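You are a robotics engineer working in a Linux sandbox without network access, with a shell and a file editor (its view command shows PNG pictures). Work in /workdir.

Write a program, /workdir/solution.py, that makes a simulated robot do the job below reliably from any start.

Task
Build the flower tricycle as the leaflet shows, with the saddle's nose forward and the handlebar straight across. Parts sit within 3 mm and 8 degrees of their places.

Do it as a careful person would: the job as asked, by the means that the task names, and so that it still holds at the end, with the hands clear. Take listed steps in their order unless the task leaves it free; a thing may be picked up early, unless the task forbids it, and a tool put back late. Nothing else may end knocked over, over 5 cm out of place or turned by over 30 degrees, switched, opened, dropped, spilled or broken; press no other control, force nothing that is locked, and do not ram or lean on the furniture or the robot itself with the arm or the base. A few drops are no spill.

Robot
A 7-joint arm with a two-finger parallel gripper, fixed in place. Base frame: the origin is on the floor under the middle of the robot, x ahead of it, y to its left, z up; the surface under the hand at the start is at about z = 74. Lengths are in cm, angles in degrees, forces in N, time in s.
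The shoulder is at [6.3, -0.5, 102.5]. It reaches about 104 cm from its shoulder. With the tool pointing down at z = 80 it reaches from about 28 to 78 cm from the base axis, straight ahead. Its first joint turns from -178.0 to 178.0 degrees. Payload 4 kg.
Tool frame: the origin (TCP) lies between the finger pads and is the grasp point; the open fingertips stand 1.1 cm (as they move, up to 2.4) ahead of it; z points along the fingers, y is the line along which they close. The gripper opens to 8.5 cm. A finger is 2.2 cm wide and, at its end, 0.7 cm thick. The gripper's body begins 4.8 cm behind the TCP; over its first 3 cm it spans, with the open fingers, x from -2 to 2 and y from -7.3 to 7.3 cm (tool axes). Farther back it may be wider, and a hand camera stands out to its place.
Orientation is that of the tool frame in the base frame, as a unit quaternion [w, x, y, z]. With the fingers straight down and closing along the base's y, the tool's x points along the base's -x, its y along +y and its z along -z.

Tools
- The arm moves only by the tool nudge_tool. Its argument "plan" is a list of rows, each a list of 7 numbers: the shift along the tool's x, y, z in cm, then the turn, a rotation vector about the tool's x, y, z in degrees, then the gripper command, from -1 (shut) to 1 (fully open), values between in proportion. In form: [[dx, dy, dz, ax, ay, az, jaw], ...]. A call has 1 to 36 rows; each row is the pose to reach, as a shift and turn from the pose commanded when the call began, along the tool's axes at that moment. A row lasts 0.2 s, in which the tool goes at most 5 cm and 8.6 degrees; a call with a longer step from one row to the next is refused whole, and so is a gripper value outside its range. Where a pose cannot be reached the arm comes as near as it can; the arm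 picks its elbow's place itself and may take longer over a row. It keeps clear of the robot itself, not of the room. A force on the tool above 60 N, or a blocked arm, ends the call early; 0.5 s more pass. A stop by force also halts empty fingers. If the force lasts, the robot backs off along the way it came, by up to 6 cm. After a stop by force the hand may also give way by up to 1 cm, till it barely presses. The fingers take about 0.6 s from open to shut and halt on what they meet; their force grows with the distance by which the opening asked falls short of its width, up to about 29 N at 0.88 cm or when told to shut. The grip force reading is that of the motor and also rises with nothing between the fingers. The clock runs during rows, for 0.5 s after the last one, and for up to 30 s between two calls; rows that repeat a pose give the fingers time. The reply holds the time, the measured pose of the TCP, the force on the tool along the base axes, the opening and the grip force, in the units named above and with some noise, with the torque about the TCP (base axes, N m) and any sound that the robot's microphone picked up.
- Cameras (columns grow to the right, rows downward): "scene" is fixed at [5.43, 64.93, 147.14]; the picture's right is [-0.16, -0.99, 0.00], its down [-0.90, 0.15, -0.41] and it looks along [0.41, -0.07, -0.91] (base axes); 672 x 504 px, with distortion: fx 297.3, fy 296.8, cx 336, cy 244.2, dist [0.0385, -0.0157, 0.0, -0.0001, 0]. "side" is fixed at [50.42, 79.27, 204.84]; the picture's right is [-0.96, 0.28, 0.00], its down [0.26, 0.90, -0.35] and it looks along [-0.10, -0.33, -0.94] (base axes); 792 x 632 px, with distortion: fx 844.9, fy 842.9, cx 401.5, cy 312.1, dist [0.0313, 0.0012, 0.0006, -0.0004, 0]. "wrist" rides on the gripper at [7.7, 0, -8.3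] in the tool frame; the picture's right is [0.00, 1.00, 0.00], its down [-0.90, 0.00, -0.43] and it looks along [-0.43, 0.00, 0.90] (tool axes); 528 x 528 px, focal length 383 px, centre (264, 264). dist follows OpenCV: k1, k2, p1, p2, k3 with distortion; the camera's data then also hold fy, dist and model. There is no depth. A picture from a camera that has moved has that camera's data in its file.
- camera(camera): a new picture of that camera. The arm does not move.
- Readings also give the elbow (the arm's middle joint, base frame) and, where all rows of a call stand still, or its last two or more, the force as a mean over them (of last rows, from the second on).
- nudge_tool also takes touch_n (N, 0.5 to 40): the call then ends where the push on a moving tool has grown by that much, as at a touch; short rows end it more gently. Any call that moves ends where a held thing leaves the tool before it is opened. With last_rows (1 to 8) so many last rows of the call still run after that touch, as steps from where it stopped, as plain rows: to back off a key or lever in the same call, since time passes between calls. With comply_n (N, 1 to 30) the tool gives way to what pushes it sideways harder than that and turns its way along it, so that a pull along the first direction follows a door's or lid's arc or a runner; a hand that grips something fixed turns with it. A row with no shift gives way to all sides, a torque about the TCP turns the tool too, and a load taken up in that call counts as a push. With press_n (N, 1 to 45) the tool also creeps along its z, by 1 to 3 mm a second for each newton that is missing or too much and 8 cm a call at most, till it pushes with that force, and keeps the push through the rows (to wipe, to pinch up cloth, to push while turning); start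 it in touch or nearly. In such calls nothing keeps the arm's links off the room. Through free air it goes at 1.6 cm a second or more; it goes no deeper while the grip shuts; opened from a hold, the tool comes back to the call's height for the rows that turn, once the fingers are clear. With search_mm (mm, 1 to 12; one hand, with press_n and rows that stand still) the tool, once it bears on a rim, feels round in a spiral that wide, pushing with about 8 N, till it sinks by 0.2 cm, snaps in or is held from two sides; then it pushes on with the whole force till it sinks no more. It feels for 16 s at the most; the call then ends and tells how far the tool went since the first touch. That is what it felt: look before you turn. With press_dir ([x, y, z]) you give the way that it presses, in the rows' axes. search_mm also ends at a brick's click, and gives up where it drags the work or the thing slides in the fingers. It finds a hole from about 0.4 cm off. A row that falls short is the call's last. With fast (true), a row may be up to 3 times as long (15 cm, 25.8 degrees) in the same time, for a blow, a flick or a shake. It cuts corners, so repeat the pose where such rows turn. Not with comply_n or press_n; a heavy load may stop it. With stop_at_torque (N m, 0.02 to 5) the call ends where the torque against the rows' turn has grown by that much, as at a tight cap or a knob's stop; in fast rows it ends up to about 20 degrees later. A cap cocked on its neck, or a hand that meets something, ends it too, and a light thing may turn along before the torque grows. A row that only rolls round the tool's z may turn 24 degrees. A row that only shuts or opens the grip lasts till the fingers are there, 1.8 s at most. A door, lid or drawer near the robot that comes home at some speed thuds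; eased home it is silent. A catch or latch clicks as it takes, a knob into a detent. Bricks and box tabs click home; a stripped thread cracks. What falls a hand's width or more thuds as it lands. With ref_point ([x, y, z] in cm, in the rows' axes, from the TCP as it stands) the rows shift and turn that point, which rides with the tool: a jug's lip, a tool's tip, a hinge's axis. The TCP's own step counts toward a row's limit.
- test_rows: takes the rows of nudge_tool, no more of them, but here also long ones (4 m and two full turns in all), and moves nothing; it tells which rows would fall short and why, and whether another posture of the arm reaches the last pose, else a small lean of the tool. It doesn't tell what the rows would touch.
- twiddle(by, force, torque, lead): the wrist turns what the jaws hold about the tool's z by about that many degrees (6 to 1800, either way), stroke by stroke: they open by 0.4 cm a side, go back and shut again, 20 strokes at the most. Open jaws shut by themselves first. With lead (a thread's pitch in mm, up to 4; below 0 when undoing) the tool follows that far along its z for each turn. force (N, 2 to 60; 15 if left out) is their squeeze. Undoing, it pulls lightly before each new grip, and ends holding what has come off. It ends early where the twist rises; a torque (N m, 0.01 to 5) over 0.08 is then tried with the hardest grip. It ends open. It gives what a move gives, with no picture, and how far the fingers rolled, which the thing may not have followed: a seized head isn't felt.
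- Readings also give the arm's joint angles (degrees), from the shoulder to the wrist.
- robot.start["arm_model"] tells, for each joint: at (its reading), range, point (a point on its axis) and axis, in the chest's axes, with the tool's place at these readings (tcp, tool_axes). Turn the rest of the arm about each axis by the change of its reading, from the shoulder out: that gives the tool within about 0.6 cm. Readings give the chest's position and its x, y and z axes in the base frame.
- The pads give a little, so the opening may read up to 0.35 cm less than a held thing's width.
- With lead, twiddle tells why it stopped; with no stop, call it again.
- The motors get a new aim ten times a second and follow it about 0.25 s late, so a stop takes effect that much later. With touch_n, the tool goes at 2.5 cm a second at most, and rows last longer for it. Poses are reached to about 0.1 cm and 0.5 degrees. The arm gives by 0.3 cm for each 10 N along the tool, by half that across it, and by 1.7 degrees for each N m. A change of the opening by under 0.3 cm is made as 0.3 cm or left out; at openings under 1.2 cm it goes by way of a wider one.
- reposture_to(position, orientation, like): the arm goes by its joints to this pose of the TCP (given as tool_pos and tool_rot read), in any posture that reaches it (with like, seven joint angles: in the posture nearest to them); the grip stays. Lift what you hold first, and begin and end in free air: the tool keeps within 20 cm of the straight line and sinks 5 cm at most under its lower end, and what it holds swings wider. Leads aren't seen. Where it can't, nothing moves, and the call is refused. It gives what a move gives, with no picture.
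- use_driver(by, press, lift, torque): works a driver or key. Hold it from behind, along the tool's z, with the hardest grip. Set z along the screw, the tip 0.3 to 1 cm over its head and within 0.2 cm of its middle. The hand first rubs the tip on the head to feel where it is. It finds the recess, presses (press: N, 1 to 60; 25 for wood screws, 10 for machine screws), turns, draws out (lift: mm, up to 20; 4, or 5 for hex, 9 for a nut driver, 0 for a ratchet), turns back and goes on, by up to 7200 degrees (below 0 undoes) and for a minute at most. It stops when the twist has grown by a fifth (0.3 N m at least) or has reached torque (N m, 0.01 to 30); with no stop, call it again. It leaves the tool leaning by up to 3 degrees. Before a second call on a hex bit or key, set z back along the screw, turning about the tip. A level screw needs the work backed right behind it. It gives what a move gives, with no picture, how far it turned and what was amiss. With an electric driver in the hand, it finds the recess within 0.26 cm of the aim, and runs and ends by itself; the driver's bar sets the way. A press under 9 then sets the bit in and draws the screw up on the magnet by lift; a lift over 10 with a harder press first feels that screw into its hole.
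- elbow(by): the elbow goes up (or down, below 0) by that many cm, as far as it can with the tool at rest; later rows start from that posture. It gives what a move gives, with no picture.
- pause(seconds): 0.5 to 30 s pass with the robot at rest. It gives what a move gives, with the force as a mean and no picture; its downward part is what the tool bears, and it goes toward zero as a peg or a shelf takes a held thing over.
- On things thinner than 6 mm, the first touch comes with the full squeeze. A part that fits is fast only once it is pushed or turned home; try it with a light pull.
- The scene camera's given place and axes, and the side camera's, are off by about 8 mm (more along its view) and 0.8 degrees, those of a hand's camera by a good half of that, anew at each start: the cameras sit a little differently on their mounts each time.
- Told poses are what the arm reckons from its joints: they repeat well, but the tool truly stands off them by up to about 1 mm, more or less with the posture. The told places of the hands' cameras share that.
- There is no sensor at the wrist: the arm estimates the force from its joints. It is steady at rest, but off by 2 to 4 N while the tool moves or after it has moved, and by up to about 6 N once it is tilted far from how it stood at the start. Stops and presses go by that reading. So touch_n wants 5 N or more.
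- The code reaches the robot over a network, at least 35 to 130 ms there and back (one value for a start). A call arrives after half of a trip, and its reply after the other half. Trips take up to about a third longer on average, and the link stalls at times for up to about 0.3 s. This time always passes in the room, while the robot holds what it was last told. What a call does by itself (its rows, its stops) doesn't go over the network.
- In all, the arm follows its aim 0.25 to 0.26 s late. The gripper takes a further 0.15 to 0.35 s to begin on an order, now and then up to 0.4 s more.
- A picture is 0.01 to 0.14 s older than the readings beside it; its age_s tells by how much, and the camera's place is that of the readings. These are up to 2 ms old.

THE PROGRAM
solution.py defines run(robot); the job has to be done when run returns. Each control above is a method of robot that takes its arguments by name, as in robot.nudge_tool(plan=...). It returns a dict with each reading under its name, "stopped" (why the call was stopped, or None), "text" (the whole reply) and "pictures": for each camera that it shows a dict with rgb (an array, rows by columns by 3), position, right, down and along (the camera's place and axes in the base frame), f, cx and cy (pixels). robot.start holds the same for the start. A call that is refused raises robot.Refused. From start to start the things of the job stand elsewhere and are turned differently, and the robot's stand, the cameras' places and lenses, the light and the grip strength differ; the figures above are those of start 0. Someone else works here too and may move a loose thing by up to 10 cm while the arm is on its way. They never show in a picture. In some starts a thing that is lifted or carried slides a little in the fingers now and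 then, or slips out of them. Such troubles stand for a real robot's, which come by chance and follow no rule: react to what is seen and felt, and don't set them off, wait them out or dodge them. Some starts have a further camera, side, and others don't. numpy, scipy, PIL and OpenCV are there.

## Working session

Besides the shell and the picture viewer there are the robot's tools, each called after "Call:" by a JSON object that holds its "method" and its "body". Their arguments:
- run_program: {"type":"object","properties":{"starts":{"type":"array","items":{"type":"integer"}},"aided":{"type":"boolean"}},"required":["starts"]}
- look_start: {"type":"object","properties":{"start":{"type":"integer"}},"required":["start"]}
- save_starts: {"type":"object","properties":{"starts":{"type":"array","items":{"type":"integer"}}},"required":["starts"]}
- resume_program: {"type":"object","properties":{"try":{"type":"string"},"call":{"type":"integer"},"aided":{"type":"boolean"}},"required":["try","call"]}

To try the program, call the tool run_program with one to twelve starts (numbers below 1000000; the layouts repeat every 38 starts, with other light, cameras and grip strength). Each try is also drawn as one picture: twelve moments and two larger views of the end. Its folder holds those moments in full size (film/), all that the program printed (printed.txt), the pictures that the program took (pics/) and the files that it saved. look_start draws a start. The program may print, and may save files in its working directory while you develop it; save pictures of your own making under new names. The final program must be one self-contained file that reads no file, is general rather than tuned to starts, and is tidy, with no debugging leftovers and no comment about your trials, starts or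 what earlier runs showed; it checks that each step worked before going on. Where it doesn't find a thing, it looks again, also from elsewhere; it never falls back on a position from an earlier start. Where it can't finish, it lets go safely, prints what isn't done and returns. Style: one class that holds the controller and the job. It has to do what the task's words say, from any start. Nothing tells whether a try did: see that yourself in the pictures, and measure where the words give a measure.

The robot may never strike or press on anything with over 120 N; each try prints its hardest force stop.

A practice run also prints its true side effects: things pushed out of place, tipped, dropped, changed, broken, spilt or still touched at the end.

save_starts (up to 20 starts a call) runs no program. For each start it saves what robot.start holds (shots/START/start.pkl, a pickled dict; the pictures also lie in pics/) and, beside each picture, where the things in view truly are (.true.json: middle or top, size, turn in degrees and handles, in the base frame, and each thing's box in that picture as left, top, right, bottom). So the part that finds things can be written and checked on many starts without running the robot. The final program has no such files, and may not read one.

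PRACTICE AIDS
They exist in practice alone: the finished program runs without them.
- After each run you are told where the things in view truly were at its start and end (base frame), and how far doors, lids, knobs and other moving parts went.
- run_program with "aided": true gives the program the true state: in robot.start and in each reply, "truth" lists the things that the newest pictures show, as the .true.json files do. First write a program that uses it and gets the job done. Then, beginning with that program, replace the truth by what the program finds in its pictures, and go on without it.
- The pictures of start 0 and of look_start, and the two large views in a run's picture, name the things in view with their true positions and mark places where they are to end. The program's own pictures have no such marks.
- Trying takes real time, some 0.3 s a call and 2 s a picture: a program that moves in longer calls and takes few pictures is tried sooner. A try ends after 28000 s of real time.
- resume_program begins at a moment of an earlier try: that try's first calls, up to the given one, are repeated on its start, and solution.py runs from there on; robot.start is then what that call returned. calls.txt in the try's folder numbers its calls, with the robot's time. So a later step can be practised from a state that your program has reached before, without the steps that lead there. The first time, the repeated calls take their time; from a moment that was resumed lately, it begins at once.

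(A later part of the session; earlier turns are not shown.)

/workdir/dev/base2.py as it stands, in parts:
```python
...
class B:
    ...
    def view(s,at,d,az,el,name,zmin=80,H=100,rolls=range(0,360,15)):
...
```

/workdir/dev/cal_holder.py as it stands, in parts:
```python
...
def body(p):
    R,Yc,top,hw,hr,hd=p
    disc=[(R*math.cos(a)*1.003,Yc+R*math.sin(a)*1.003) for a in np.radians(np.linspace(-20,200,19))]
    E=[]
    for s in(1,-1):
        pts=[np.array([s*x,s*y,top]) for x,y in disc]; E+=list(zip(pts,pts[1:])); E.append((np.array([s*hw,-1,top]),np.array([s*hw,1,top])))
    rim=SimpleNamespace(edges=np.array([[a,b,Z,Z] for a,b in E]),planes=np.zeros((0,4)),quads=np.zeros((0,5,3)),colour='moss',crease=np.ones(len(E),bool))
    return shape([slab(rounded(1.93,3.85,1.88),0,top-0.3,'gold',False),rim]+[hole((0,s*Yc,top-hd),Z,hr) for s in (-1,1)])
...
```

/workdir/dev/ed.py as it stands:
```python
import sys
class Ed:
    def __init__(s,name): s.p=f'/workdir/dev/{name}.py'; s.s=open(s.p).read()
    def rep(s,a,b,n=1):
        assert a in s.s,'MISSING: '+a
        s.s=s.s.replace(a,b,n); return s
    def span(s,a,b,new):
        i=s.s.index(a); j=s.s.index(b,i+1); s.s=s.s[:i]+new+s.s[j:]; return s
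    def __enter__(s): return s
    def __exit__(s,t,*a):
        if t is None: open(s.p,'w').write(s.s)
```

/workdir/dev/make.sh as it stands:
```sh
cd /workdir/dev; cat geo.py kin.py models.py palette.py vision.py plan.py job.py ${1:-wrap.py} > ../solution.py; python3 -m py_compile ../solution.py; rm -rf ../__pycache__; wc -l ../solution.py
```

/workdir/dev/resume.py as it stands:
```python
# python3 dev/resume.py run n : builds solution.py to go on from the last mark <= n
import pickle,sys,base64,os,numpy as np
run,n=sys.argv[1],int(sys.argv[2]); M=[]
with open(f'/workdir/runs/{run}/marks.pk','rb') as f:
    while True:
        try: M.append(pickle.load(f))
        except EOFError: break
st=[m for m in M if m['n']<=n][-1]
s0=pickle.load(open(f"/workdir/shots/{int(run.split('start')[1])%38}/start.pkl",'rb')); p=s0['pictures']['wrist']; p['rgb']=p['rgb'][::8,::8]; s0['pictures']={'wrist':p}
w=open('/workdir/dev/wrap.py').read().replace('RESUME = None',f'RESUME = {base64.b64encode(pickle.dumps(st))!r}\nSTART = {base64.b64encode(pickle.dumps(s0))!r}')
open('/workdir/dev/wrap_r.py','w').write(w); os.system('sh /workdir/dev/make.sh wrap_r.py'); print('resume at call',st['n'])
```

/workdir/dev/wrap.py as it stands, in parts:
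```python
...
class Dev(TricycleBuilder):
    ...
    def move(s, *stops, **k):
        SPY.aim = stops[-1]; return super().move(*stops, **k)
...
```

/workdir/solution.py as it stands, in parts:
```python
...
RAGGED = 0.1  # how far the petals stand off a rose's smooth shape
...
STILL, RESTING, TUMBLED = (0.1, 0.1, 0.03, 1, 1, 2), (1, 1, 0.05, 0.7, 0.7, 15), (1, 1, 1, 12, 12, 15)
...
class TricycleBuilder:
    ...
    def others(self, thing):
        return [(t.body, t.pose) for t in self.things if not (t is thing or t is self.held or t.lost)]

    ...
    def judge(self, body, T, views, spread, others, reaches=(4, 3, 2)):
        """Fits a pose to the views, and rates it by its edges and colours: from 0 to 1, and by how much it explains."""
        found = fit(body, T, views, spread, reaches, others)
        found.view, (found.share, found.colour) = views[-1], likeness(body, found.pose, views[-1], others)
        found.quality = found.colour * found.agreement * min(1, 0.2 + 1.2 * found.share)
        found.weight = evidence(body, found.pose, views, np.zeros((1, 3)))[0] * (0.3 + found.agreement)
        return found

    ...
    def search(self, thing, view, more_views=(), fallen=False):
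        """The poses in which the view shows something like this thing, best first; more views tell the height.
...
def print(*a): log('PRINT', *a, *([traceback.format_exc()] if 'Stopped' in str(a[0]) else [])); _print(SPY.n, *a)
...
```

View /tmp/v.png

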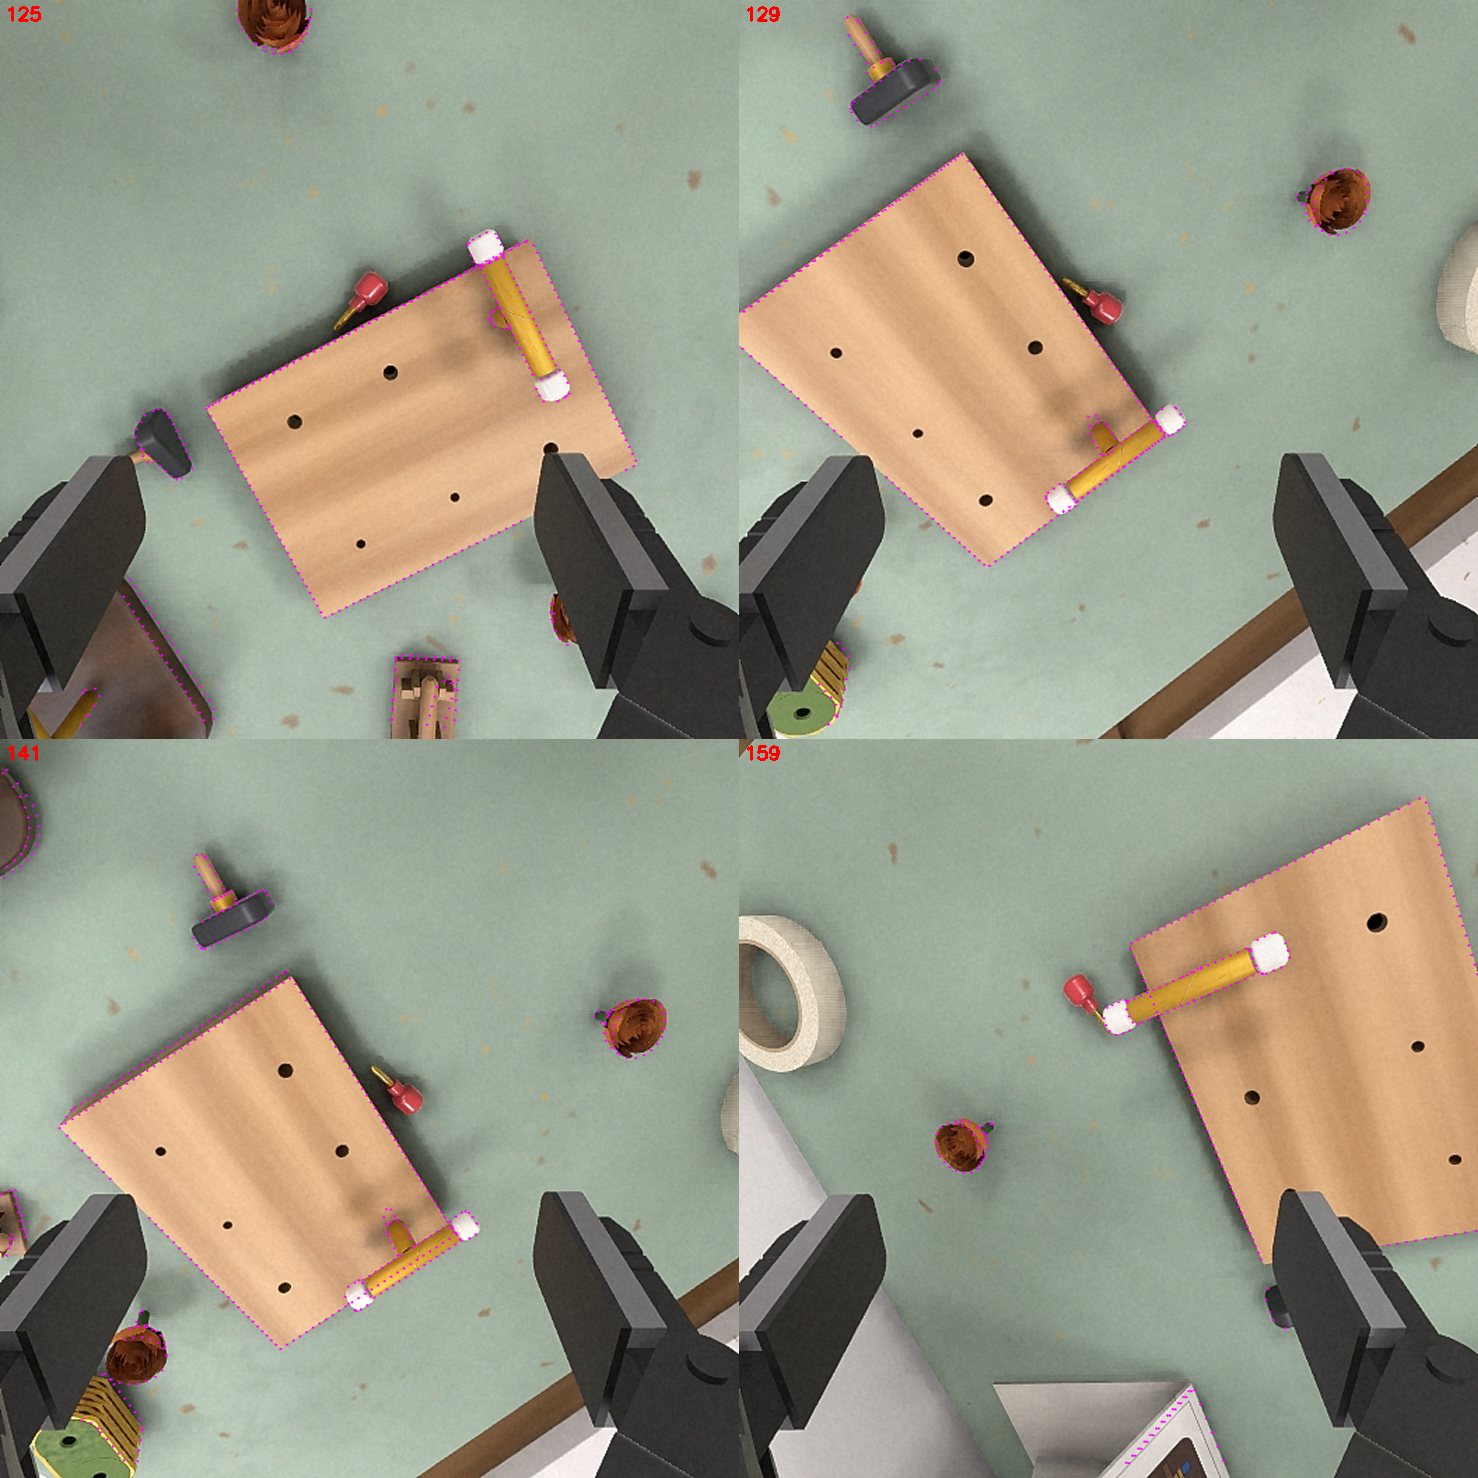

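```bash
cd /workdir/dev; python3 - <<'E'
from ed import Ed
with Ed('job') as e:
    e.rep('''            self.move(last, pace=0.4, touch_n=9)
''','''            self.move(last, pace=0.08 if part.body.round else 0.4, touch_n=9)
''')
    e.rep('''**options), None if 'press_n' in options else self.aim @ steps[-1])''','''**options), self.aim @ steps[-1])''')
    e.rep('''        """Pushes a part that can't be gripped where it lies out into the open; tells whether there was a way to."""
''','''        """Pushes a part that can't be gripped out into the open, slowly if it may roll; tells whether there was a way."""
''')
E
cd ..; sed -i 's/^LIMIT = .*/LIMIT = 160/' dev/wrap.py; python3 dev/resume.py 039_start264 120; sed -i 's/^LIMIT = .*/LIMIT = 9999/' dev/wrap.py
```

```text
2426 ../solution.py
resume at call 119
```

Call:
{"method": "resume_program", "body": {"try": "039_start264", "call": 119, "aided": true}}

```text
start 264: the program ran to its end; ended at 424 s after 43 calls; force stops 0; side effects: tc linch is still touched; picture: runs/040_start264/film.png
truly, at the start (base frame, cm): tricycle frame middle [40.8, 37.2, 80.5], turned 136.0 degrees; coiled paper wheel middle [22.6, 54.7, 79.1], turned -58.0 degrees; coiled paper wheel middle [28.1, 58.2, 79.1], turned -58.0 degrees; coiled paper wheel middle [33.5, 61.8, 79.1], turned -58.0 degrees; red linchpin middle [33.8, 15.7, 74.8], turned 39.0 degrees; orange paper rose middle [61.5, 5.1, 76.2], turned -51.0 degrees; red linchpin middle [74.6, 21.9, 74.8], turned 64.0 degrees; orange paper rose middle [87.2, 29.6, 76.2], turned 67.0 degrees; black saddle middle [62.7, 31.4, 75.2], turned -141.0 degrees; gold handlebar middle [76.1, 14.1, 77.5], turned -47.0 degrees; blue-headed axle middle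 [51.0, 10.8, 76.1], turned -77.0 degrees; woven flower holder middle [59.2, -3.6, 75.7], turned -150.0 degrees; axle rest middle [50.5, 10.7, 75.1], turned -77.0 degrees; pin block middle [68.6, 16.3, 75.2], turned -47.0 degrees
truly, at the end (base frame, cm): tricycle frame middle [40.8, 37.2, 80.5], turned 136.0 degrees; coiled paper wheel middle [22.6, 54.7, 79.1], turned -58.0 degrees; coiled paper wheel middle [43.3, 27.1, 80.1], turned -44.0 degrees; coiled paper wheel middle [50.9, 34.9, 80.1], turned -44.0 degrees; red linchpin middle [41.8, 25.5, 80.9], turned 45.0 degrees; orange paper rose middle [61.5, 5.1, 76.2], turned -51.0 degrees; red linchpin middle [51.4, 20.7, 93.7], turned 21.0 degrees; orange paper rose middle [87.2, 29.6, 76.2], turned 67.0 degrees; black saddle middle [62.7, 31.4, 75.2], turned -141.0 degrees; gold handlebar middle [76.1, 14.1, 77.5], turned -47.0 degrees; blue-headed axle middle [51.0, 10.8, 76.1], turned -77.0 degrees; woven flower holder middle [59.2, -3.6, 75.7], turned -150.0 degrees; axle rest middle [50.5, 10.7, 75.1], turned -77.0 degrees; pin block middle [68.6, 16.3, 75.2], turned -47.0 degrees
146 right linchpin: the pin lies otherwise than planned for
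161 Stopped: KeyError('limit')
~~~~~~~~~^^^^^^^^^^^^^^^^^^^^^^^^^^^^^^^^^^^^^^^^^^^^^^^^^^^^^^^^^^^^^^^^^^^^^^
  File "solution.py", line 1295, in travel
    self.swing_to(target, joints)
    ~~~~~~~~~~~~~^^^^^^^^^^^^^^^^
  File "solution.py", line 1253, in swing_to
    reply = self.robot.reposture_to(position=target[:3, 3].tolist(), orientation=[w, x, y, z], like=joints.tolist())
  File "solution.py", line 2347, in call
    if s.n > LIMIT: raise KeyError("limit")
                    ^^^^^^^^^^^^^^^^^^^^^^^
KeyError: 'limit'
```

```bash
cd /workdir; grep -v PICTURE runs/040_start264/log.txt | sed -n 8,45p | sed 's/ e\[[^]]*\]//' | cut -c1-140
```

```text
127 302 PLAN NONE
127 302 SHOVE pin
128 321  rep 0  [72.74,19.22,95.64]  F[-0.9,-0.4,0.9] w 8.52 0.0 [ 23  55   1  38  14  82 111]
129 324  nud 3  [72.78,19.16,95.58] F[-0.6,-0.1,0.9] w 0.0 34.8 
130 325  nud 6  [75.24,22.36,81.18] F[-0.9,-0.5,0.4] w 0.0 34.5 
131 328  nud 11 {'touch_n': 9} [77.02,20.62,76.88] F[-0.5,0.7,1.1] w 0.0 34.3 
132 336  nud 36 {'touch_n': 9} [75.0,22.65,76.89] F[-0.3,-0.9,1.5] w 0.0 34.5 
133 342  nud 28 {'touch_n': 9} [73.48,24.09,76.84] F[0.1,-0.6,-0.1] w 0.0 34.4 
134 343  nud 3  [71.73,25.92,81.16] F[-0.2,-1.2,0.3] w 0.0 34.8 
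135 345  nud 5  [71.75,25.86,95.68] F[0.3,-0.6,-0.2] w 0.0 34.7 
136 355  rep 0  [66.95,22.32,95.75]  F[0.3,0.1,0.7] w 0.0 34.8 [ 22  40   1  67   2  59 -86]
137 357  nud 3  [66.97,22.33,95.66] F[-0.1,0.2,1.0] w 8.47 0.0 
139 362  rep 0  [67.63,24.21,95.79]  F[-0.3,0.4,0.7] w 8.47 0.1 [21 40 -1 66  1 57 -2]
141 367  rep 0  [65.94,25.3,95.7]  F[0.1,0.5,1.7] w 8.47 0.0 [22 40 -1 66 -1 60 82]
142 367 EXAMINED pin [73.78,24.24,74.75] err [-0.86,0.35,-0.05] tilt 90/90 settled True cpu 4
142 367 PLAN right linchpin to table cost 12.2 w 1.58 8 7 cpu 4
143 382  rep 0  [73.4,20.16,95.45]  F[0.4,0.0,-0.2] w 8.47 0.0 [ 19  58   2  30   3  86 -38]
144 382 locate pin 1 moved [2.73,-0.93,0.01,0.01,0.03,0.43] err [-0.13,0.12,-0.04] tilt 90/90
145 384  nud 7  [77.36,22.99,81.85] F[0.5,0.0,0.3] w 2.69 0.1 
146 384 locate pin 2 moved [0.3,-0.15,-0.0,-0.0,-0.01,0.91] err [-0.13,0.07,-0.04] tilt 90/90
146 384 PRINT right linchpin: the pin lies otherwise than planned for
147 386  nud 5  [73.74,21.75,95.46] F[0.0,0.3,-0.3] w 2.69 0.1 
148 390  rep 0  [71.6,19.7,96.08]  F[-1.0,1.1,0.6] w 2.69 0.1 [ 18  42   1  64   2  55 -88]
149 392  nud 3  [71.6,19.69,96.06] F[-1.0,1.1,0.9] w 8.52 0.1 
150 392 EXAMINED pin [77.81,22.75,74.76] err [-0.13,0.06,-0.04] tilt 90/90 settled True cpu 0
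150 392 PLAN right linchpin to table cost 16.3 w 3.99 15 15 cpu 5
151 405  rep 0  [74.02,22.94,95.57]  F[-0.2,0.2,-0.3] w 8.52 0.1 [ 13  59   0  29 -12  84  59]
152 405 locate pin 1 moved [1.83,-0.57,-0.0,0.0,0.01,-2.63] err [-0.1,0.09,-0.04] tilt 90/90
153 407  nud 7  [79.47,20.97,81.43] F[-0.2,1.7,0.8] w 5.11 0.1 
154 407 locate pin 2 moved [0.32,-0.1,0.0,0.01,0.02,1.38] err [-0.08,0.09,-0.04] tilt 90/90
155 408  nud 2  [80.19,20.72,81.48] F[0.3,0.9,0.4] w 5.11 0.1 
156 411  nud 11 {'touch_n': 9} [80.6,21.91,76.65] F[-0.6,-0.3,2.1] w 5.11 0.1 
158 413  nud 3  [80.6,21.9,76.66] F[-0.3,0.0,1.6] w 4.01 36.3 
159 415  nud 5  [80.54,21.92,79.7] F[-0.8,0.7,-0.2] w 4.01 36.1 
159 415 LOW None cpu 0.0
159 415 HIGH
160 416  nud 5  [75.57,20.87,95.66] F[-0.5,0.6,0.4] w 4.01 36.7 
161 422 PRINT Stopped: KeyError('limit') Traceback (most recent call last):
```

```bash
cd /workdir/dev; python3 - <<'E'
from ed import Ed
with Ed('job') as e:
    e.rep('''pace=0.08 if part.body.round else 0.4, touch_n=9)''','''pace=0.4, touch_n=9)''')
    e.rep('''out into the open, slowly if it may roll; tells whether there was a way."""''','''where it lies out into the open; tells whether there was a way to."""''')
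E
cd ..; sh dev/make.sh tail.py; python3 - <<'E'
import ast,re,collections
src=open('/workdir/solution.py').read(); t=ast.parse(src)
names=collections.Counter(re.findall(r'\w+',src))
defs=[n.name for n in ast.walk(t) if isinstance(n,(ast.FunctionDef,ast.ClassDef))]
consts=[x.id for n in t.body if isinstance(n,ast.Assign) for tg in n.targets for x in ast.walk(tg) if isinstance(x,ast.Name)]
imps=[a.asname or a.name for n in t.body if isinstance(n,(ast.Import,ast.ImportFrom)) for a in n.names]
print('unused',[d for d in defs+consts+imps if names[d]<2])
print('long',[(i+1,len(l)) for i,l in enumerate(src.split('\n')) if len(l)>132])
print([l for l in src.split('\n') if re.search(r'open\(|pickle|truth|start \d|trial|TODO|debug',l)])
E
cat dev/geo.py | sed -n 1,40p; cat dev/tail.py; wc -c dev/palette.py; head -c 1500 dev/palette.py
```

```text
2327 ../solution.py
unused ['run', '__init__']
long [(910, 134), (1653, 135)]
['    def in_the_open(self, part):', '        if body.is_part and len(views) > 1 and not (start is not None and self.in_the_open(thing)):', '                if (not part.lost and self.in_the_open(part)', "            if near and part.kind == 'pin' and 0.25 < np.linalg.norm(rolled) < 1.5 and self.in_the_open(part):"]
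"""Builds the paper flower tricycle with one arm and its hand camera.

The kit's parts are described as shapes made of convex pieces. The program finds them by their colours, fits their
edges to the pictures, plans grasps and arm postures clear of all other things, and mounts them in the leaflet's order.
It measures the frame and the grip anew on the way to each seat, and checks each part in a picture before it goes on.
Lengths are in cm and angles in degrees."""

import contextlib
import functools
import itertools
import math
from types import SimpleNamespace

import cv2
import numpy as np
from scipy.optimize import least_squares
from scipy.spatial import ConvexHull, cKDTree
from scipy.spatial.transform import Rotation

X, Y, Z = np.eye(3)


def altered(record, **changes):
    return SimpleNamespace(**{**vars(record), **changes})


# ---------------------------------------------------------------- poses (4 x 4, cm and degrees)

def unit(v):
    v = np.asarray(v, float)
    return v / np.maximum(np.linalg.norm(v, axis=-1, keepdims=True), 1e-12)


def turn(vector):
    """The rotation matrix of a rotation vector."""
    return cv2.Rodrigues(np.radians(np.asarray(vector, float)))[0]


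def turn_of(matrix):
    """The rotation vector of a rotation matrix."""


def run(robot):
    TricycleBuilder(robot).build()
1735 dev/palette.py


# ---------------------------------------------------------------- colours

# Each colour's mean tone, counted from the table's, and the triangular matrix that brings its spread to one.
PALETTE = [
    ('table', (0.003, -0.001, 0.025), (45.8, 15.2, -0.7, 36.4, 0.2, 4.3)),
    ('table', (0.053, -0.061, 0.281), (39.8, 5.4, -2.0, 30.8, 0.6, 6.6)),
    ('walnut', (0.324, -0.075, -0.623), (31.9, 21.9, -0.2, 18.3, -0.9, 4.5)),
    ('gold', (0.343, -0.808, -0.219), (20.8, 3.4, 0.8, 7.7, -0.4, 3.3)),
    ('brass', (0.240, -0.443, -0.066), (18.8, 5.3, 1.1, 5.3, -1.6, 4.1)),
    ('wood', (0.344, -0.211, -0.324), (30.5, 14.5, 0.0, 14.8, -0.3, 3.0)),
    ('wood', (0.293, -0.220, 0.189), (12.3, 4.6, 4.5, 13.1, 2.5, 9.6)),
    ('pale', (0.201, -0.149, 0.224), (16.0, 8.9, 2.6, 17.6, -1.8, 5.2)),
    ('brown', (0.410, -0.331, -0.571), (30.8, 12.0, -1.2, 16.8, -1.2, 4.0)),
    ('white', (0.139, 0.038, 0.085), (28.5, 15.9, 1.4, 20.6, -2.1, 2.7)),
    ('black', (0.066, 0.080, -0.908), (22.7, -5.3, 0.2, 16.4, -0.5, 3.9)),
    ('red', (0.926, 0.129, -0.648), (7.9, -2.7, 2.8, 18.6, 0.0, 3.7)),
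    ('blue', (-0.225, 0.517, -0.264), (13.3, 7.9, -0.0, 12.4, 2.6, 4.1)),
    ('rose', (0.774, -0.476, -1.455), (12.5, 4.4, 2.9, 7.0, 0.7, 2.9)),
    ('rose', (0.657, -0.527, -0.737), (13.3, 6.0, 2.2, 8.5, 0.6, 2.9)),
    ('rose', (0.392, -0.361, -0.096), (11.8, 5.6, 3.8, 8.8, -2.9, 5.7)),
    ('stem', (-0.197, -0.496, -0.337), (17.5, -2.6, -0.7, 9.4, 1.9, 2.5)),
    ('moss', (-0.061, -0.354, -0.245), (27.
```

```bash
cd /workdir; cat dev/vision.py
```

```text
# ---------------------------------------------------------------- what the pictures show

RAGGED = 0.1  # how far the petals stand off a rose's smooth shape


def tones_of(rgb):
    """Each pixel as the logarithms of red over green, blue over green, and green."""
    red, green, blue = np.log(cv2.GaussianBlur(rgb.astype(np.float32), (0, 0), 0.6) + 10).transpose(2, 0, 1)
    return np.dstack([red - green, blue - green, green])


def table_tones(rgb):
    """The tones of the pixels that have the table's pale green."""
    tones = tones_of(rgb)[::4, ::4].reshape(-1, 3)
    greenness = -(tones[:, 0] + tones[:, 1]) / 2
    return tones[(greenness > 0.04) & (greenness < 0.14) & (np.abs(tones[:, 0] - tones[:, 1]) < 0.2) & (tones[:, 2] > 4.4)]


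def clipped_misfit(whitened, matrix, clipped):
    """The least misfit of whitened tones [pixel, 3], where the clipped channels may truly be any amount brighter."""
    channels, misfits = matrix @ np.float32([[1, -1, 0], [0, -1, 1], [0, 1, 0]]), []
    for chosen in ([0], [1], [2], [0, 1], [0, 2], [1, 2], [0, 1, 2]):
        gains = np.maximum(-whitened @ np.linalg.pinv(channels[:, chosen]).T, 0) * clipped[:, chosen]
        misfits.append(np.square(whitened + gains @ channels[:, chosen].T) @ np.full(3, 0.5, np.float32))
    return np.minimum.reduce(misfits)


def colour_maps(rgb, table_tone, glare):
    """For each colour, how well each pixel fits it, from 0 to 255 (no other colour fits better).

    With glare, the picture may be too bright to show the table and other light things in their own colours."""
    tones, misfit = tones_of(rgb) - np.float32(table_tone), {}
    clipped = (rgb > CLIPPED) & glare
    burnt = np.nonzero(clipped.any(2))
    for name, mean, (a, b, c, d, e, f) in PALETTE:
        matrix = np.float32([[a, b, c], [0, d, e], [0, 0, f]])
        whitened = cv2.transform(tones - np.float32(mean), matrix)
        value = cv2.transform(whitened * whitened, np.full((1, 3), 0.5))
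        if glare:
            value[burnt] = clipped_misfit(whitened[burnt], matrix, clipped[burnt])
        value -= math.log(a * d * f)
        misfit[name] = np.minimum(misfit.get(name, value), value)
    least = np.minimum.reduce([*misfit.values(), np.full(rgb.shape[:2], ODD_COLOUR, np.float32)])
    maps = {name: (255 * np.exp((least - value) / 2.5)).astype(np.uint8) for name, value in misfit.items()}
    grey = cv2.GaussianBlur(tones[..., 2], (0, 0), 1.0)
    busy = cv2.blur(np.float32(grey < cv2.dilate(grey, np.ones((5, 5))) - (0.04 if glare else 0.12)), (41, 41))
    light = cv2.blur(np.float32(maps['white'] > 100), (41, 41))
    maps['print'] = np.uint8((busy > 0.12) & (light > 0.3) & (glare | (cv2.blur(maps['table'], (5, 5)) < 200))) * 255
    return maps


def camera_pose(picture):
    left, _, right = np.linalg.svd(np.column_stack([picture['right'], picture['down'], picture['along']]))
    return pose(picture['position'], left @ right)


def view_of(picture, table_tone, glare=False):
    """A picture without distortion, made ready for measuring."""
    rgb = picture['rgb']
    return SimpleNamespace(rgb=rgb, soft=cv2.GaussianBlur(rgb.astype(np.float32), (0, 0), 0.7), focal=picture['f'],
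                           centre=np.array([picture['cx'], picture['cy']]) - 0.5, colours=colour_maps(rgb, table_tone, glare),
                           camera=camera_pose(picture), blockers=[], free=np.ones(rgb.shape[:2], np.uint8))


def undistorted(picture):
    lens, plain = (np.array([[picture['f'], 0, picture['cx']], [0, focal, picture['cy']], [0, 0, 1]])
                   for focal in (picture.get('fy', picture['f']), picture['f']))
    return {**picture, 'rgb': cv2.undistort(picture['rgb'], lens, np.array(picture.get('dist', np.zeros(5))), None, plain)}


def pixels_of(view, points):
    seen = apply(inverse(view.camera), points)
    return seen[..., :2] / np.maximum(seen[..., 2:], 1e-3) * view.focal + view.centre


def ray_of(view, pixel):
    return view.camera[:3, :3] @ unit([*((pixel - view.centre) / view.focal), 1])


def cover(view, things):
    """Where the view is free of these (shape, pose) pairs."""
    free = np.ones(view.rgb.shape[:2], np.uint8)
    for body, T in things:
        for piece in body.pieces:
            points = apply(T, piece.quads[:, :4].reshape(-1, 3))
            points = points[(points - view.camera[:3, 3]) @ view.camera[:3, 2] > 1.5]
            if len(points):
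                cv2.fillConvexPoly(free, cv2.convexHull(pixels_of(view, points).round().astype(np.int32)), 0)
    return free


def unblocked(view, points, others, margin):
    clear = np.ones(len(points), bool)
    for body, T in [*view.blockers, *others]:
        back = inverse(T)
        clear[clear] = ~hidden(body, apply(back, points[clear]), apply(back, view.camera[:3, 3]), -margin)
    return clear


def skin_seen(body, T, view):
    """The points of the skin that face the camera unhidden, the area in pixels that each covers, and its colour."""
    skin, eye = body.skin, apply(inverse(T), view.camera[:3, 3])
    to_eye = eye - skin.points
    far = np.linalg.norm(to_eye, axis=1)
    areas = (to_eye * skin.normals).sum(1) / far ** 3 * skin.area * view.focal ** 2
    shown = areas > 0
    shown[shown] = ~hidden(body, skin.points[shown], eye)
    return apply(T, skin.points[shown]), areas[shown], skin.colours[shown]


def colour_fits(view, points, colours):
    """How well the picture has these colours at the points [..., point, 3], and which of them are in view."""
    pixels = pixels_of(view, points)
    shown = inside(view, pixels, 0)
    columns, rows = np.moveaxis(np.where(shown[..., None], pixels + 0.5, 0).astype(int), -1, 0)
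    fits = np.zeros(shown.shape)
    for colour in set(colours):
        own = colours == colour
        fits[..., own] = view.colours[colour][rows[..., own], columns[..., own]] / 255
    return fits, shown & (view.free[rows, columns] > 0)


def likeness(body, T, view, others=()):
    """The share of the shape that the view shows, and the share of that which has the right colours."""
    points, areas, colours = skin_seen(body, T, view)
    fits, shown = colour_fits(view, points, colours)
    shown[shown] = unblocked(view, points[shown], others, -0.05)
    return (areas @ shown) / max(areas.sum(), 1e-6), (areas @ (shown * fits)) / max(areas @ shown, 1e-6)


def evidence(body, T, views, shifts):
    """For each shift of the pose, the pixels that speak for the shape less those that speak against it."""
    total = np.zeros(len(shifts))
    for view in views:
        points, areas, colours = skin_seen(body, T, view)
        fits, shown = colour_fits(view, points + shifts[:, None], colours)
        to_middle = apply(T, body.middle) - view.camera[:3, 3]
        total += (shown * (fits - 0.4)) @ areas * (to_middle @ to_middle) / np.square(to_middle + shifts).sum(1)
    return total


def bare_shares(view, things):
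    """For each (shape, pose) pair, the share of it in whose place the view shows the bare table.

    The camera's place is only roughly known, so the things are shifted together to where they fit best."""
    shifts, shares = lattice(9) * 0.35, []
    for body, T in things:
        points, areas, _ = skin_seen(body, T, view)
        fits, shown = colour_fits(view, points + shifts[:, None], np.full(len(points), 'table'))
        shares.append((shown & (fits > 0.8)) @ areas / areas.sum())
    return np.array(shares)[:, (np.array([body.radius for body, _ in things]) @ shares).argmin()]


def ground_round(body, T, view, others):
    """The share of table and wood in the picture just round a shape's outline; 1 where the view can't tell."""
    sight = apply(T, body.middle) - view.camera[:3, 3]
    away = cv2.distanceTransform(cover(view, [(body, T)]), cv2.DIST_L2, 3) * np.linalg.norm(sight) / view.focal
    band = (away > 0.3) & (away < 0.9)
    shown = band & (view.free * cover(view, others) > 0)
    if angle(sight, -Z) > 55 or shown.sum() <= 0.3 * band.sum():
        return 1.0
    return np.mean(np.maximum.reduce([view.colours[colour][shown] for colour in ('table', 'wood', 'walnut')]) > 100)


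def turned(body, T, vector):
    """The pose turned about the shape's middle."""
    middle = apply(T, body.middle)
    return pose(middle, vector) @ shifted(T, -middle)


def lattice(count, first=X, second=Y):
    steps = range(-count, count + 1)
    return np.array([a * first + b * second for a in steps for b in steps])


def climb(body, T, views, step, swing, plane=(X, Y)):
    """Slides and turns a pose in a plane to where the colours fit best: (evidence, pose)."""
    grid = lattice(2, *plane)
    for _ in range(3):
        turns = [turned(body, T, np.cross(*plane) * by) for by in (0, -swing, swing)]
        scores = np.array([evidence(body, A, views, grid * step) for A in turns])
        k, shift = np.unravel_index(scores.argmax(), scores.shape)
        T, step, swing = shifted(turns[k], grid[shift] * step), step / 2, swing / 2
    return scores.max(), T


def patches_of(view, colours, free, scale):
    """The pixels of each patch of these colours; scale is in pixels to the cm."""
    mask = np.uint8(np.maximum.reduce([view.colours[c] for c in colours]) > 200) * free
    mask = cv2.morphologyEx(mask, cv2.MORPH_OPEN, np.ones((3, 3)))
    mask = cv2.morphologyEx(mask, cv2.MORPH_CLOSE, np.ones((int(scale / 8) * 2 + 3,) * 2))
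    count, labels = cv2.connectedComponents(mask)
    return [np.argwhere(labels == k)[:, ::-1] for k in range(1, count)]


def middles_of(pixels, count):
    """The middles of so many equal shares of a patch, cut across its length."""
    length = np.linalg.eigh(np.cov(pixels.T))[1][:, -1]
    return [share.mean(0) for share in np.array_split(pixels[(pixels @ length).argsort()], count)]


def on_level(view, pixel, height):
    """Where the pixel's ray comes down to this height."""
    ray, eye = ray_of(view, pixel), view.camera[:3, 3]
    return eye + ray * (height - eye[2]) / min(ray[2], -0.05)


def match(body, floors, view, pixel, views, wide=2):
    """The poses that fit best for a shape whose key colours show at this pixel, with their rests."""
    step = body.radius / 9
    grid = lattice(wide) * step
    found = []
    for rest in body.rests:
        tried = []
        for floor in floors:
            for yaw in rest.yaws:
                T = pose(Z * floor, Z * yaw) @ rest.pose
                T = shifted(T, on_level(view, pixel, T[2, 3]) - T[:3, 3])
                points, areas, colours = skin_seen(body, T, view)
                weights = areas * (np.isin(colours, body.keys) + 1e-3)
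                key = weights @ points / weights.sum()
                T = shifted(T, on_level(view, pixel, key[2]) - key)
                scores = evidence(body, T, views, grid)
                tried.append((scores.max(), shifted(T, grid[scores.argmax()]), rest))
        found += sorted(tried, key=lambda f: -f[0])[:2]
    found = sorted(found, key=lambda f: -f[0])[:6]
    found = sorted([(*climb(body, T, views, step / 2, 8), rest) for _, T, rest in found], key=lambda f: -f[0])
    return [(T, rest) for score, T, rest in found[:4] if score > max(0.7 * found[0][0], 0)]


def match_tumbled(body, floor, pixel, views):
    """The poses that fit best for a part that may lie any way and at any height; the pixel is of the last view."""
    key = body.skin.points[np.isin(body.skin.colours, body.keys)].mean(0)
    places = np.array([on_level(views[-1], pixel, floor + height) for height in np.arange(0.5, 15, 0.4)])
    scores = sum(evidence(body, pose(-R @ key, R), views, places) for R in (np.eye(3), turn(90 * X), turn(90 * Y)))
    if scores.max() < 0:
        return []
    grid, tried = np.mgrid[-1:2, -1:2, -1:2].reshape(3, -1).T * body.radius / 6, []
    for k, spin in itertools.product(range(90), [0] if body.round else range(0, 360 // len(body.alike), 30)):
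        R = turn(Z * 137.5 * k) @ turn(Y * math.degrees(math.acos(1 - (k + 0.5) / 45))) @ turn(Z * spin)
        T = pose(places[scores.argmax()] - R @ key, R)
        nearby = evidence(body, T, views, grid)
        tried.append((nearby.max(), shifted(T, grid[nearby.argmax()])))
    found = sorted(tried, key=lambda f: -f[0])[:8]
    for plane in ((X, Y), (Y, Z), (Z, X)):
        found = [climb(body, T, views, body.radius / 16, 8, plane) for _, T in found]
    return [T for _, T in sorted(found, key=lambda f: -f[0])[:5]]


def edge_offsets(view, pixels, normals, colours, outer, reach):
    """How far along each normal the picture has the edge, and how clear it is there.

    The normals point away from the shape; at its outline (outer) the shape's colour has to end at the edge."""
    steps = np.arange(-reach - 2.5, reach + 2.51, 0.5)
    lines = pixels[:, None] + steps[:, None] * normals[:, None]
    along = normals[:, None, ::-1] * [1, -1]
    profile = sum(sample(view.soft, lines + k * along) for k in (-1, 0, 1)) / 3
    slope = np.linalg.norm(profile[:, 6:-4] - profile[:, 4:-6], axis=2)
    own = np.ones(lines.shape[:2])
    for colour in set(colours) & set(view.colours):
        own[colours == colour] = sample(view.colours[colour], lines[colours == colour]) / 255
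    within, without = (own[:, :-10] + own[:, 2:-8]) / 2, (own[:, 10:] + own[:, 8:-2]) / 2
    plausible = np.where(outer[:, None], (0.15 + within) * (1.3 - without), 0.6 * (0.15 + np.maximum(within, without)))
    steps = steps[5:-5]
    merit = np.sqrt(slope) * plausible * np.exp(-0.5 * (steps / (0.8 * reach)) ** 2)
    merit = np.where((slope[:, 1:-1] >= slope[:, 2:]) & (slope[:, 1:-1] > slope[:, :-2]), merit[:, 1:-1], 0)
    k, line = merit.argmax(1) + 1, np.arange(len(merit))
    before, peak, after = slope[line, k - 1], slope[line, k], slope[line, k + 1]
    offsets = steps[k] + 0.25 * np.clip((before - after) / np.minimum(before - 2 * peak + after, -1e-6), -2, 2)
    return offsets, np.clip((peak - 3) / 9, 0, 1) * np.clip(2 * plausible[line, k], 0, 1) * (merit.max(1) > 0)


def edge_rows(body, T, view, reach, others):
    """For points on the shape's edges: their places, how a small move shifts them, their offsets, clearness and scatter."""
    eye = view.camera[:3, 3]
    size = body.radius * view.focal / np.linalg.norm(apply(T, body.middle) - eye)
    edge, outer, points, outward = outline_of(body, apply(inverse(T), eye), np.clip(size / 25, 1.5, 4) / view.focal)
    points, outward = apply(T, points), outward @ T[:3, :3].T
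    pixels, depths = pixels_of(view, points), (points - eye) @ view.camera[:3, 2]
    shown = inside(view, pixels, reach + 3) & (depths > 3)
    shown[shown] = unblocked(view, points[shown], others, 0.06)
    if not shown.any():
        return np.zeros((0, 3)), np.zeros((0, 6)), np.zeros(0), np.zeros(0), np.zeros(0)
    edge, outer, points, outward, pixels, depths = (a[shown] for a in (edge, outer, points, outward, pixels, depths))
    across = outward @ view.camera[:3, :2]
    offsets, weights = edge_offsets(view, pixels, unit(across), body.edge_colours[edge], outer, reach)
    pull = outward * (view.focal / depths / np.linalg.norm(across, axis=1))[:, None]
    rows = np.hstack([pull, np.radians(np.cross(points - apply(T, body.middle), pull))])
    return points, rows, offsets, weights, np.where(body.edge_colours[edge] == 'rose', np.maximum(1, RAGGED * view.focal / depths), 1)


def difference(body, A, B):
    """The shift of the shape's middle and the turn that lead from pose B to pose A."""
    return np.concatenate([apply(A, body.middle) - apply(B, body.middle), turn_of(A[:3, :3] @ B[:3, :3].T)])


def fit(body, guess, views, spread, reaches, others=(), focus=None, expected=None):
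    """Moves a pose till the shape's edges lie on those of the views.

    spread tells how far the pose may be from the expected one (three shifts, three turns, or their covariance).
    Edges near the point focus count most. Gives the pose, its covariance, and how many edge points were found
    (support) as a share of those in view (agreement)."""
    prior = np.linalg.inv(np.diag(np.square(spread)) if np.ndim(spread) == 1 else spread)
    expected, T = guess if expected is None else expected, guess
    for reach in reaches:
        found = [edge_rows(body, T, view, reach, others) for view in views]
        points, rows, offsets, clear, scatter = map(np.concatenate, zip(*found))
        rows, offsets = rows / scatter[:, None], offsets / scatter
        base = clear / 4 if focus is None else clear / 4 / (1 + (np.linalg.norm(points - focus, axis=1) / 5) ** 2)
        stray, move = difference(body, T, expected), np.zeros(6)
        for width in (1, 0.5, 0.3, 0.2, 0.2):
            weights = base / (1 + ((offsets - rows @ move) / max(0.6, reach * width)) ** 2) ** 2
            information = rows.T @ (rows * weights[:, None]) + prior
            move = np.linalg.solve(information, rows.T @ (weights * offsets) - prior @ stray)
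        T = shifted(turned(body, T, move[3:]), move[:3])
    support = clear @ np.exp(-0.5 * (offsets - rows @ move) ** 2)
    return SimpleNamespace(pose=T, covariance=np.linalg.inv(information), support=support,
                           agreement=support / max(len(clear), 1))


def best_agreeing(body, fits, view, others=()):
    """The first of the fits that suits the newest view about as well as the last one, made on that view alone."""
    alone = [fit(body, f.pose, [view], (1e-3,) * 6, (2,), others).agreement for f in fits]
    return next(f for f, agreement in zip(fits, alone) if agreement >= 0.85 * alone[-1])


def find_strips(view, opening):
    """Where the camera sees the fingers' light strips: [(place in its own frame, place in the tool frame)]."""
    strips, tip, bare = strip_shape(opening), fingertip(opening), altered(view, blockers=[])
    marks = [(y, z, dy, 0) for y, dy in ((0.19, -1), (0.7, 1)) for z in (1.5, 2.0, 2.5, 3.0, 3.5)]
    marks += [(y, 3.76, 0, 1) for y in (0.3, 0.45, 0.6)]
    pairs = np.array([(1.1, side * (opening / 2 + y + out * dy), tip - z - out * dz)
                      for side in (-1, 1) for y, z, dy, dz in marks for out in (-0.09, 0.09)])
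    shifts = np.mgrid[-1.3:1.3:0.08, -1:1:0.07, -1.6:1.6:0.1].reshape(3, -1).T
    light = sample(np.log(view.soft.mean(2) + 10), pixels_of(view, pairs + shifts[:, None]))
    contrast = np.clip(light[:, ::2] - light[:, 1::2], -0.3, 0.3).mean(1) - light[:, ::2].std(1)
    seen = max([fit(strips, pose(shifts[k]), [bare], (1, 1, 1, 0.5, 0.5, 0.7), (4, 3, 2, 2)) for k in contrast.argsort()[-4:]],
               key=lambda f: f.agreement)
    places = [strips.middle + side * 2.5 * Y for side in (-1, 1)]
    return [(apply(inverse(view.camera) @ seen.pose, p), p) for p in places if seen.agreement > 0.6]
```

```bash
cd /workdir/dev; python3 - <<'E'
from ed import Ed
with Ed('vision') as e:
    e.rep('''    return points, rows, offsets, weights, np.where(body.edge_colours[edge] == 'rose', np.maximum(1, RAGGED * view.focal / depths), 1)
''','''    scatter = np.where(body.edge_colours[edge] == 'rose', np.maximum(1, RAGGED * view.focal / depths), 1)
    return points, rows, offsets, weights, scatter
''')
with Ed('job') as e:
    e.rep('''            found = [f for view in views if lost for f in self.search(lost[0], view, views, fallen and lost[0].body.is_part)]
''','''            found = [f for view in views if lost for f in self.search(lost[0], view, views, fallen and lost[0].body.is_part)]
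''')
E
cd ..; sh dev/make.sh tail.py; awk 'length>131 {print FILENAME": "FNR": "$0}' solution.py
```

```text
2328 ../solution.py
solution.py: 1654:         own, other = (self.judge(part.body, f.pose, [part.found_in], STILL, self.others(part), (2, 2)).quality for f in (found, rival))
```

```bash
cd /workdir/dev; python3 - <<'E'
from ed import Ed
with Ed('job') as e:
    e.rep('''        own, other = (self.judge(part.body, f.pose, [part.found_in], STILL, self.others(part), (2, 2)).quality for f in (found, rival))
''','''        own, other = (self.judge(part.body, f.pose, [part.found_in], STILL, self.others(part), (2, 2)).quality
                      for f in (found, rival))
''')
E
cd ..; sh dev/make.sh tail.py; cp solution.py dev/clean_041.txt
```

```text
2329 ../solution.py
```

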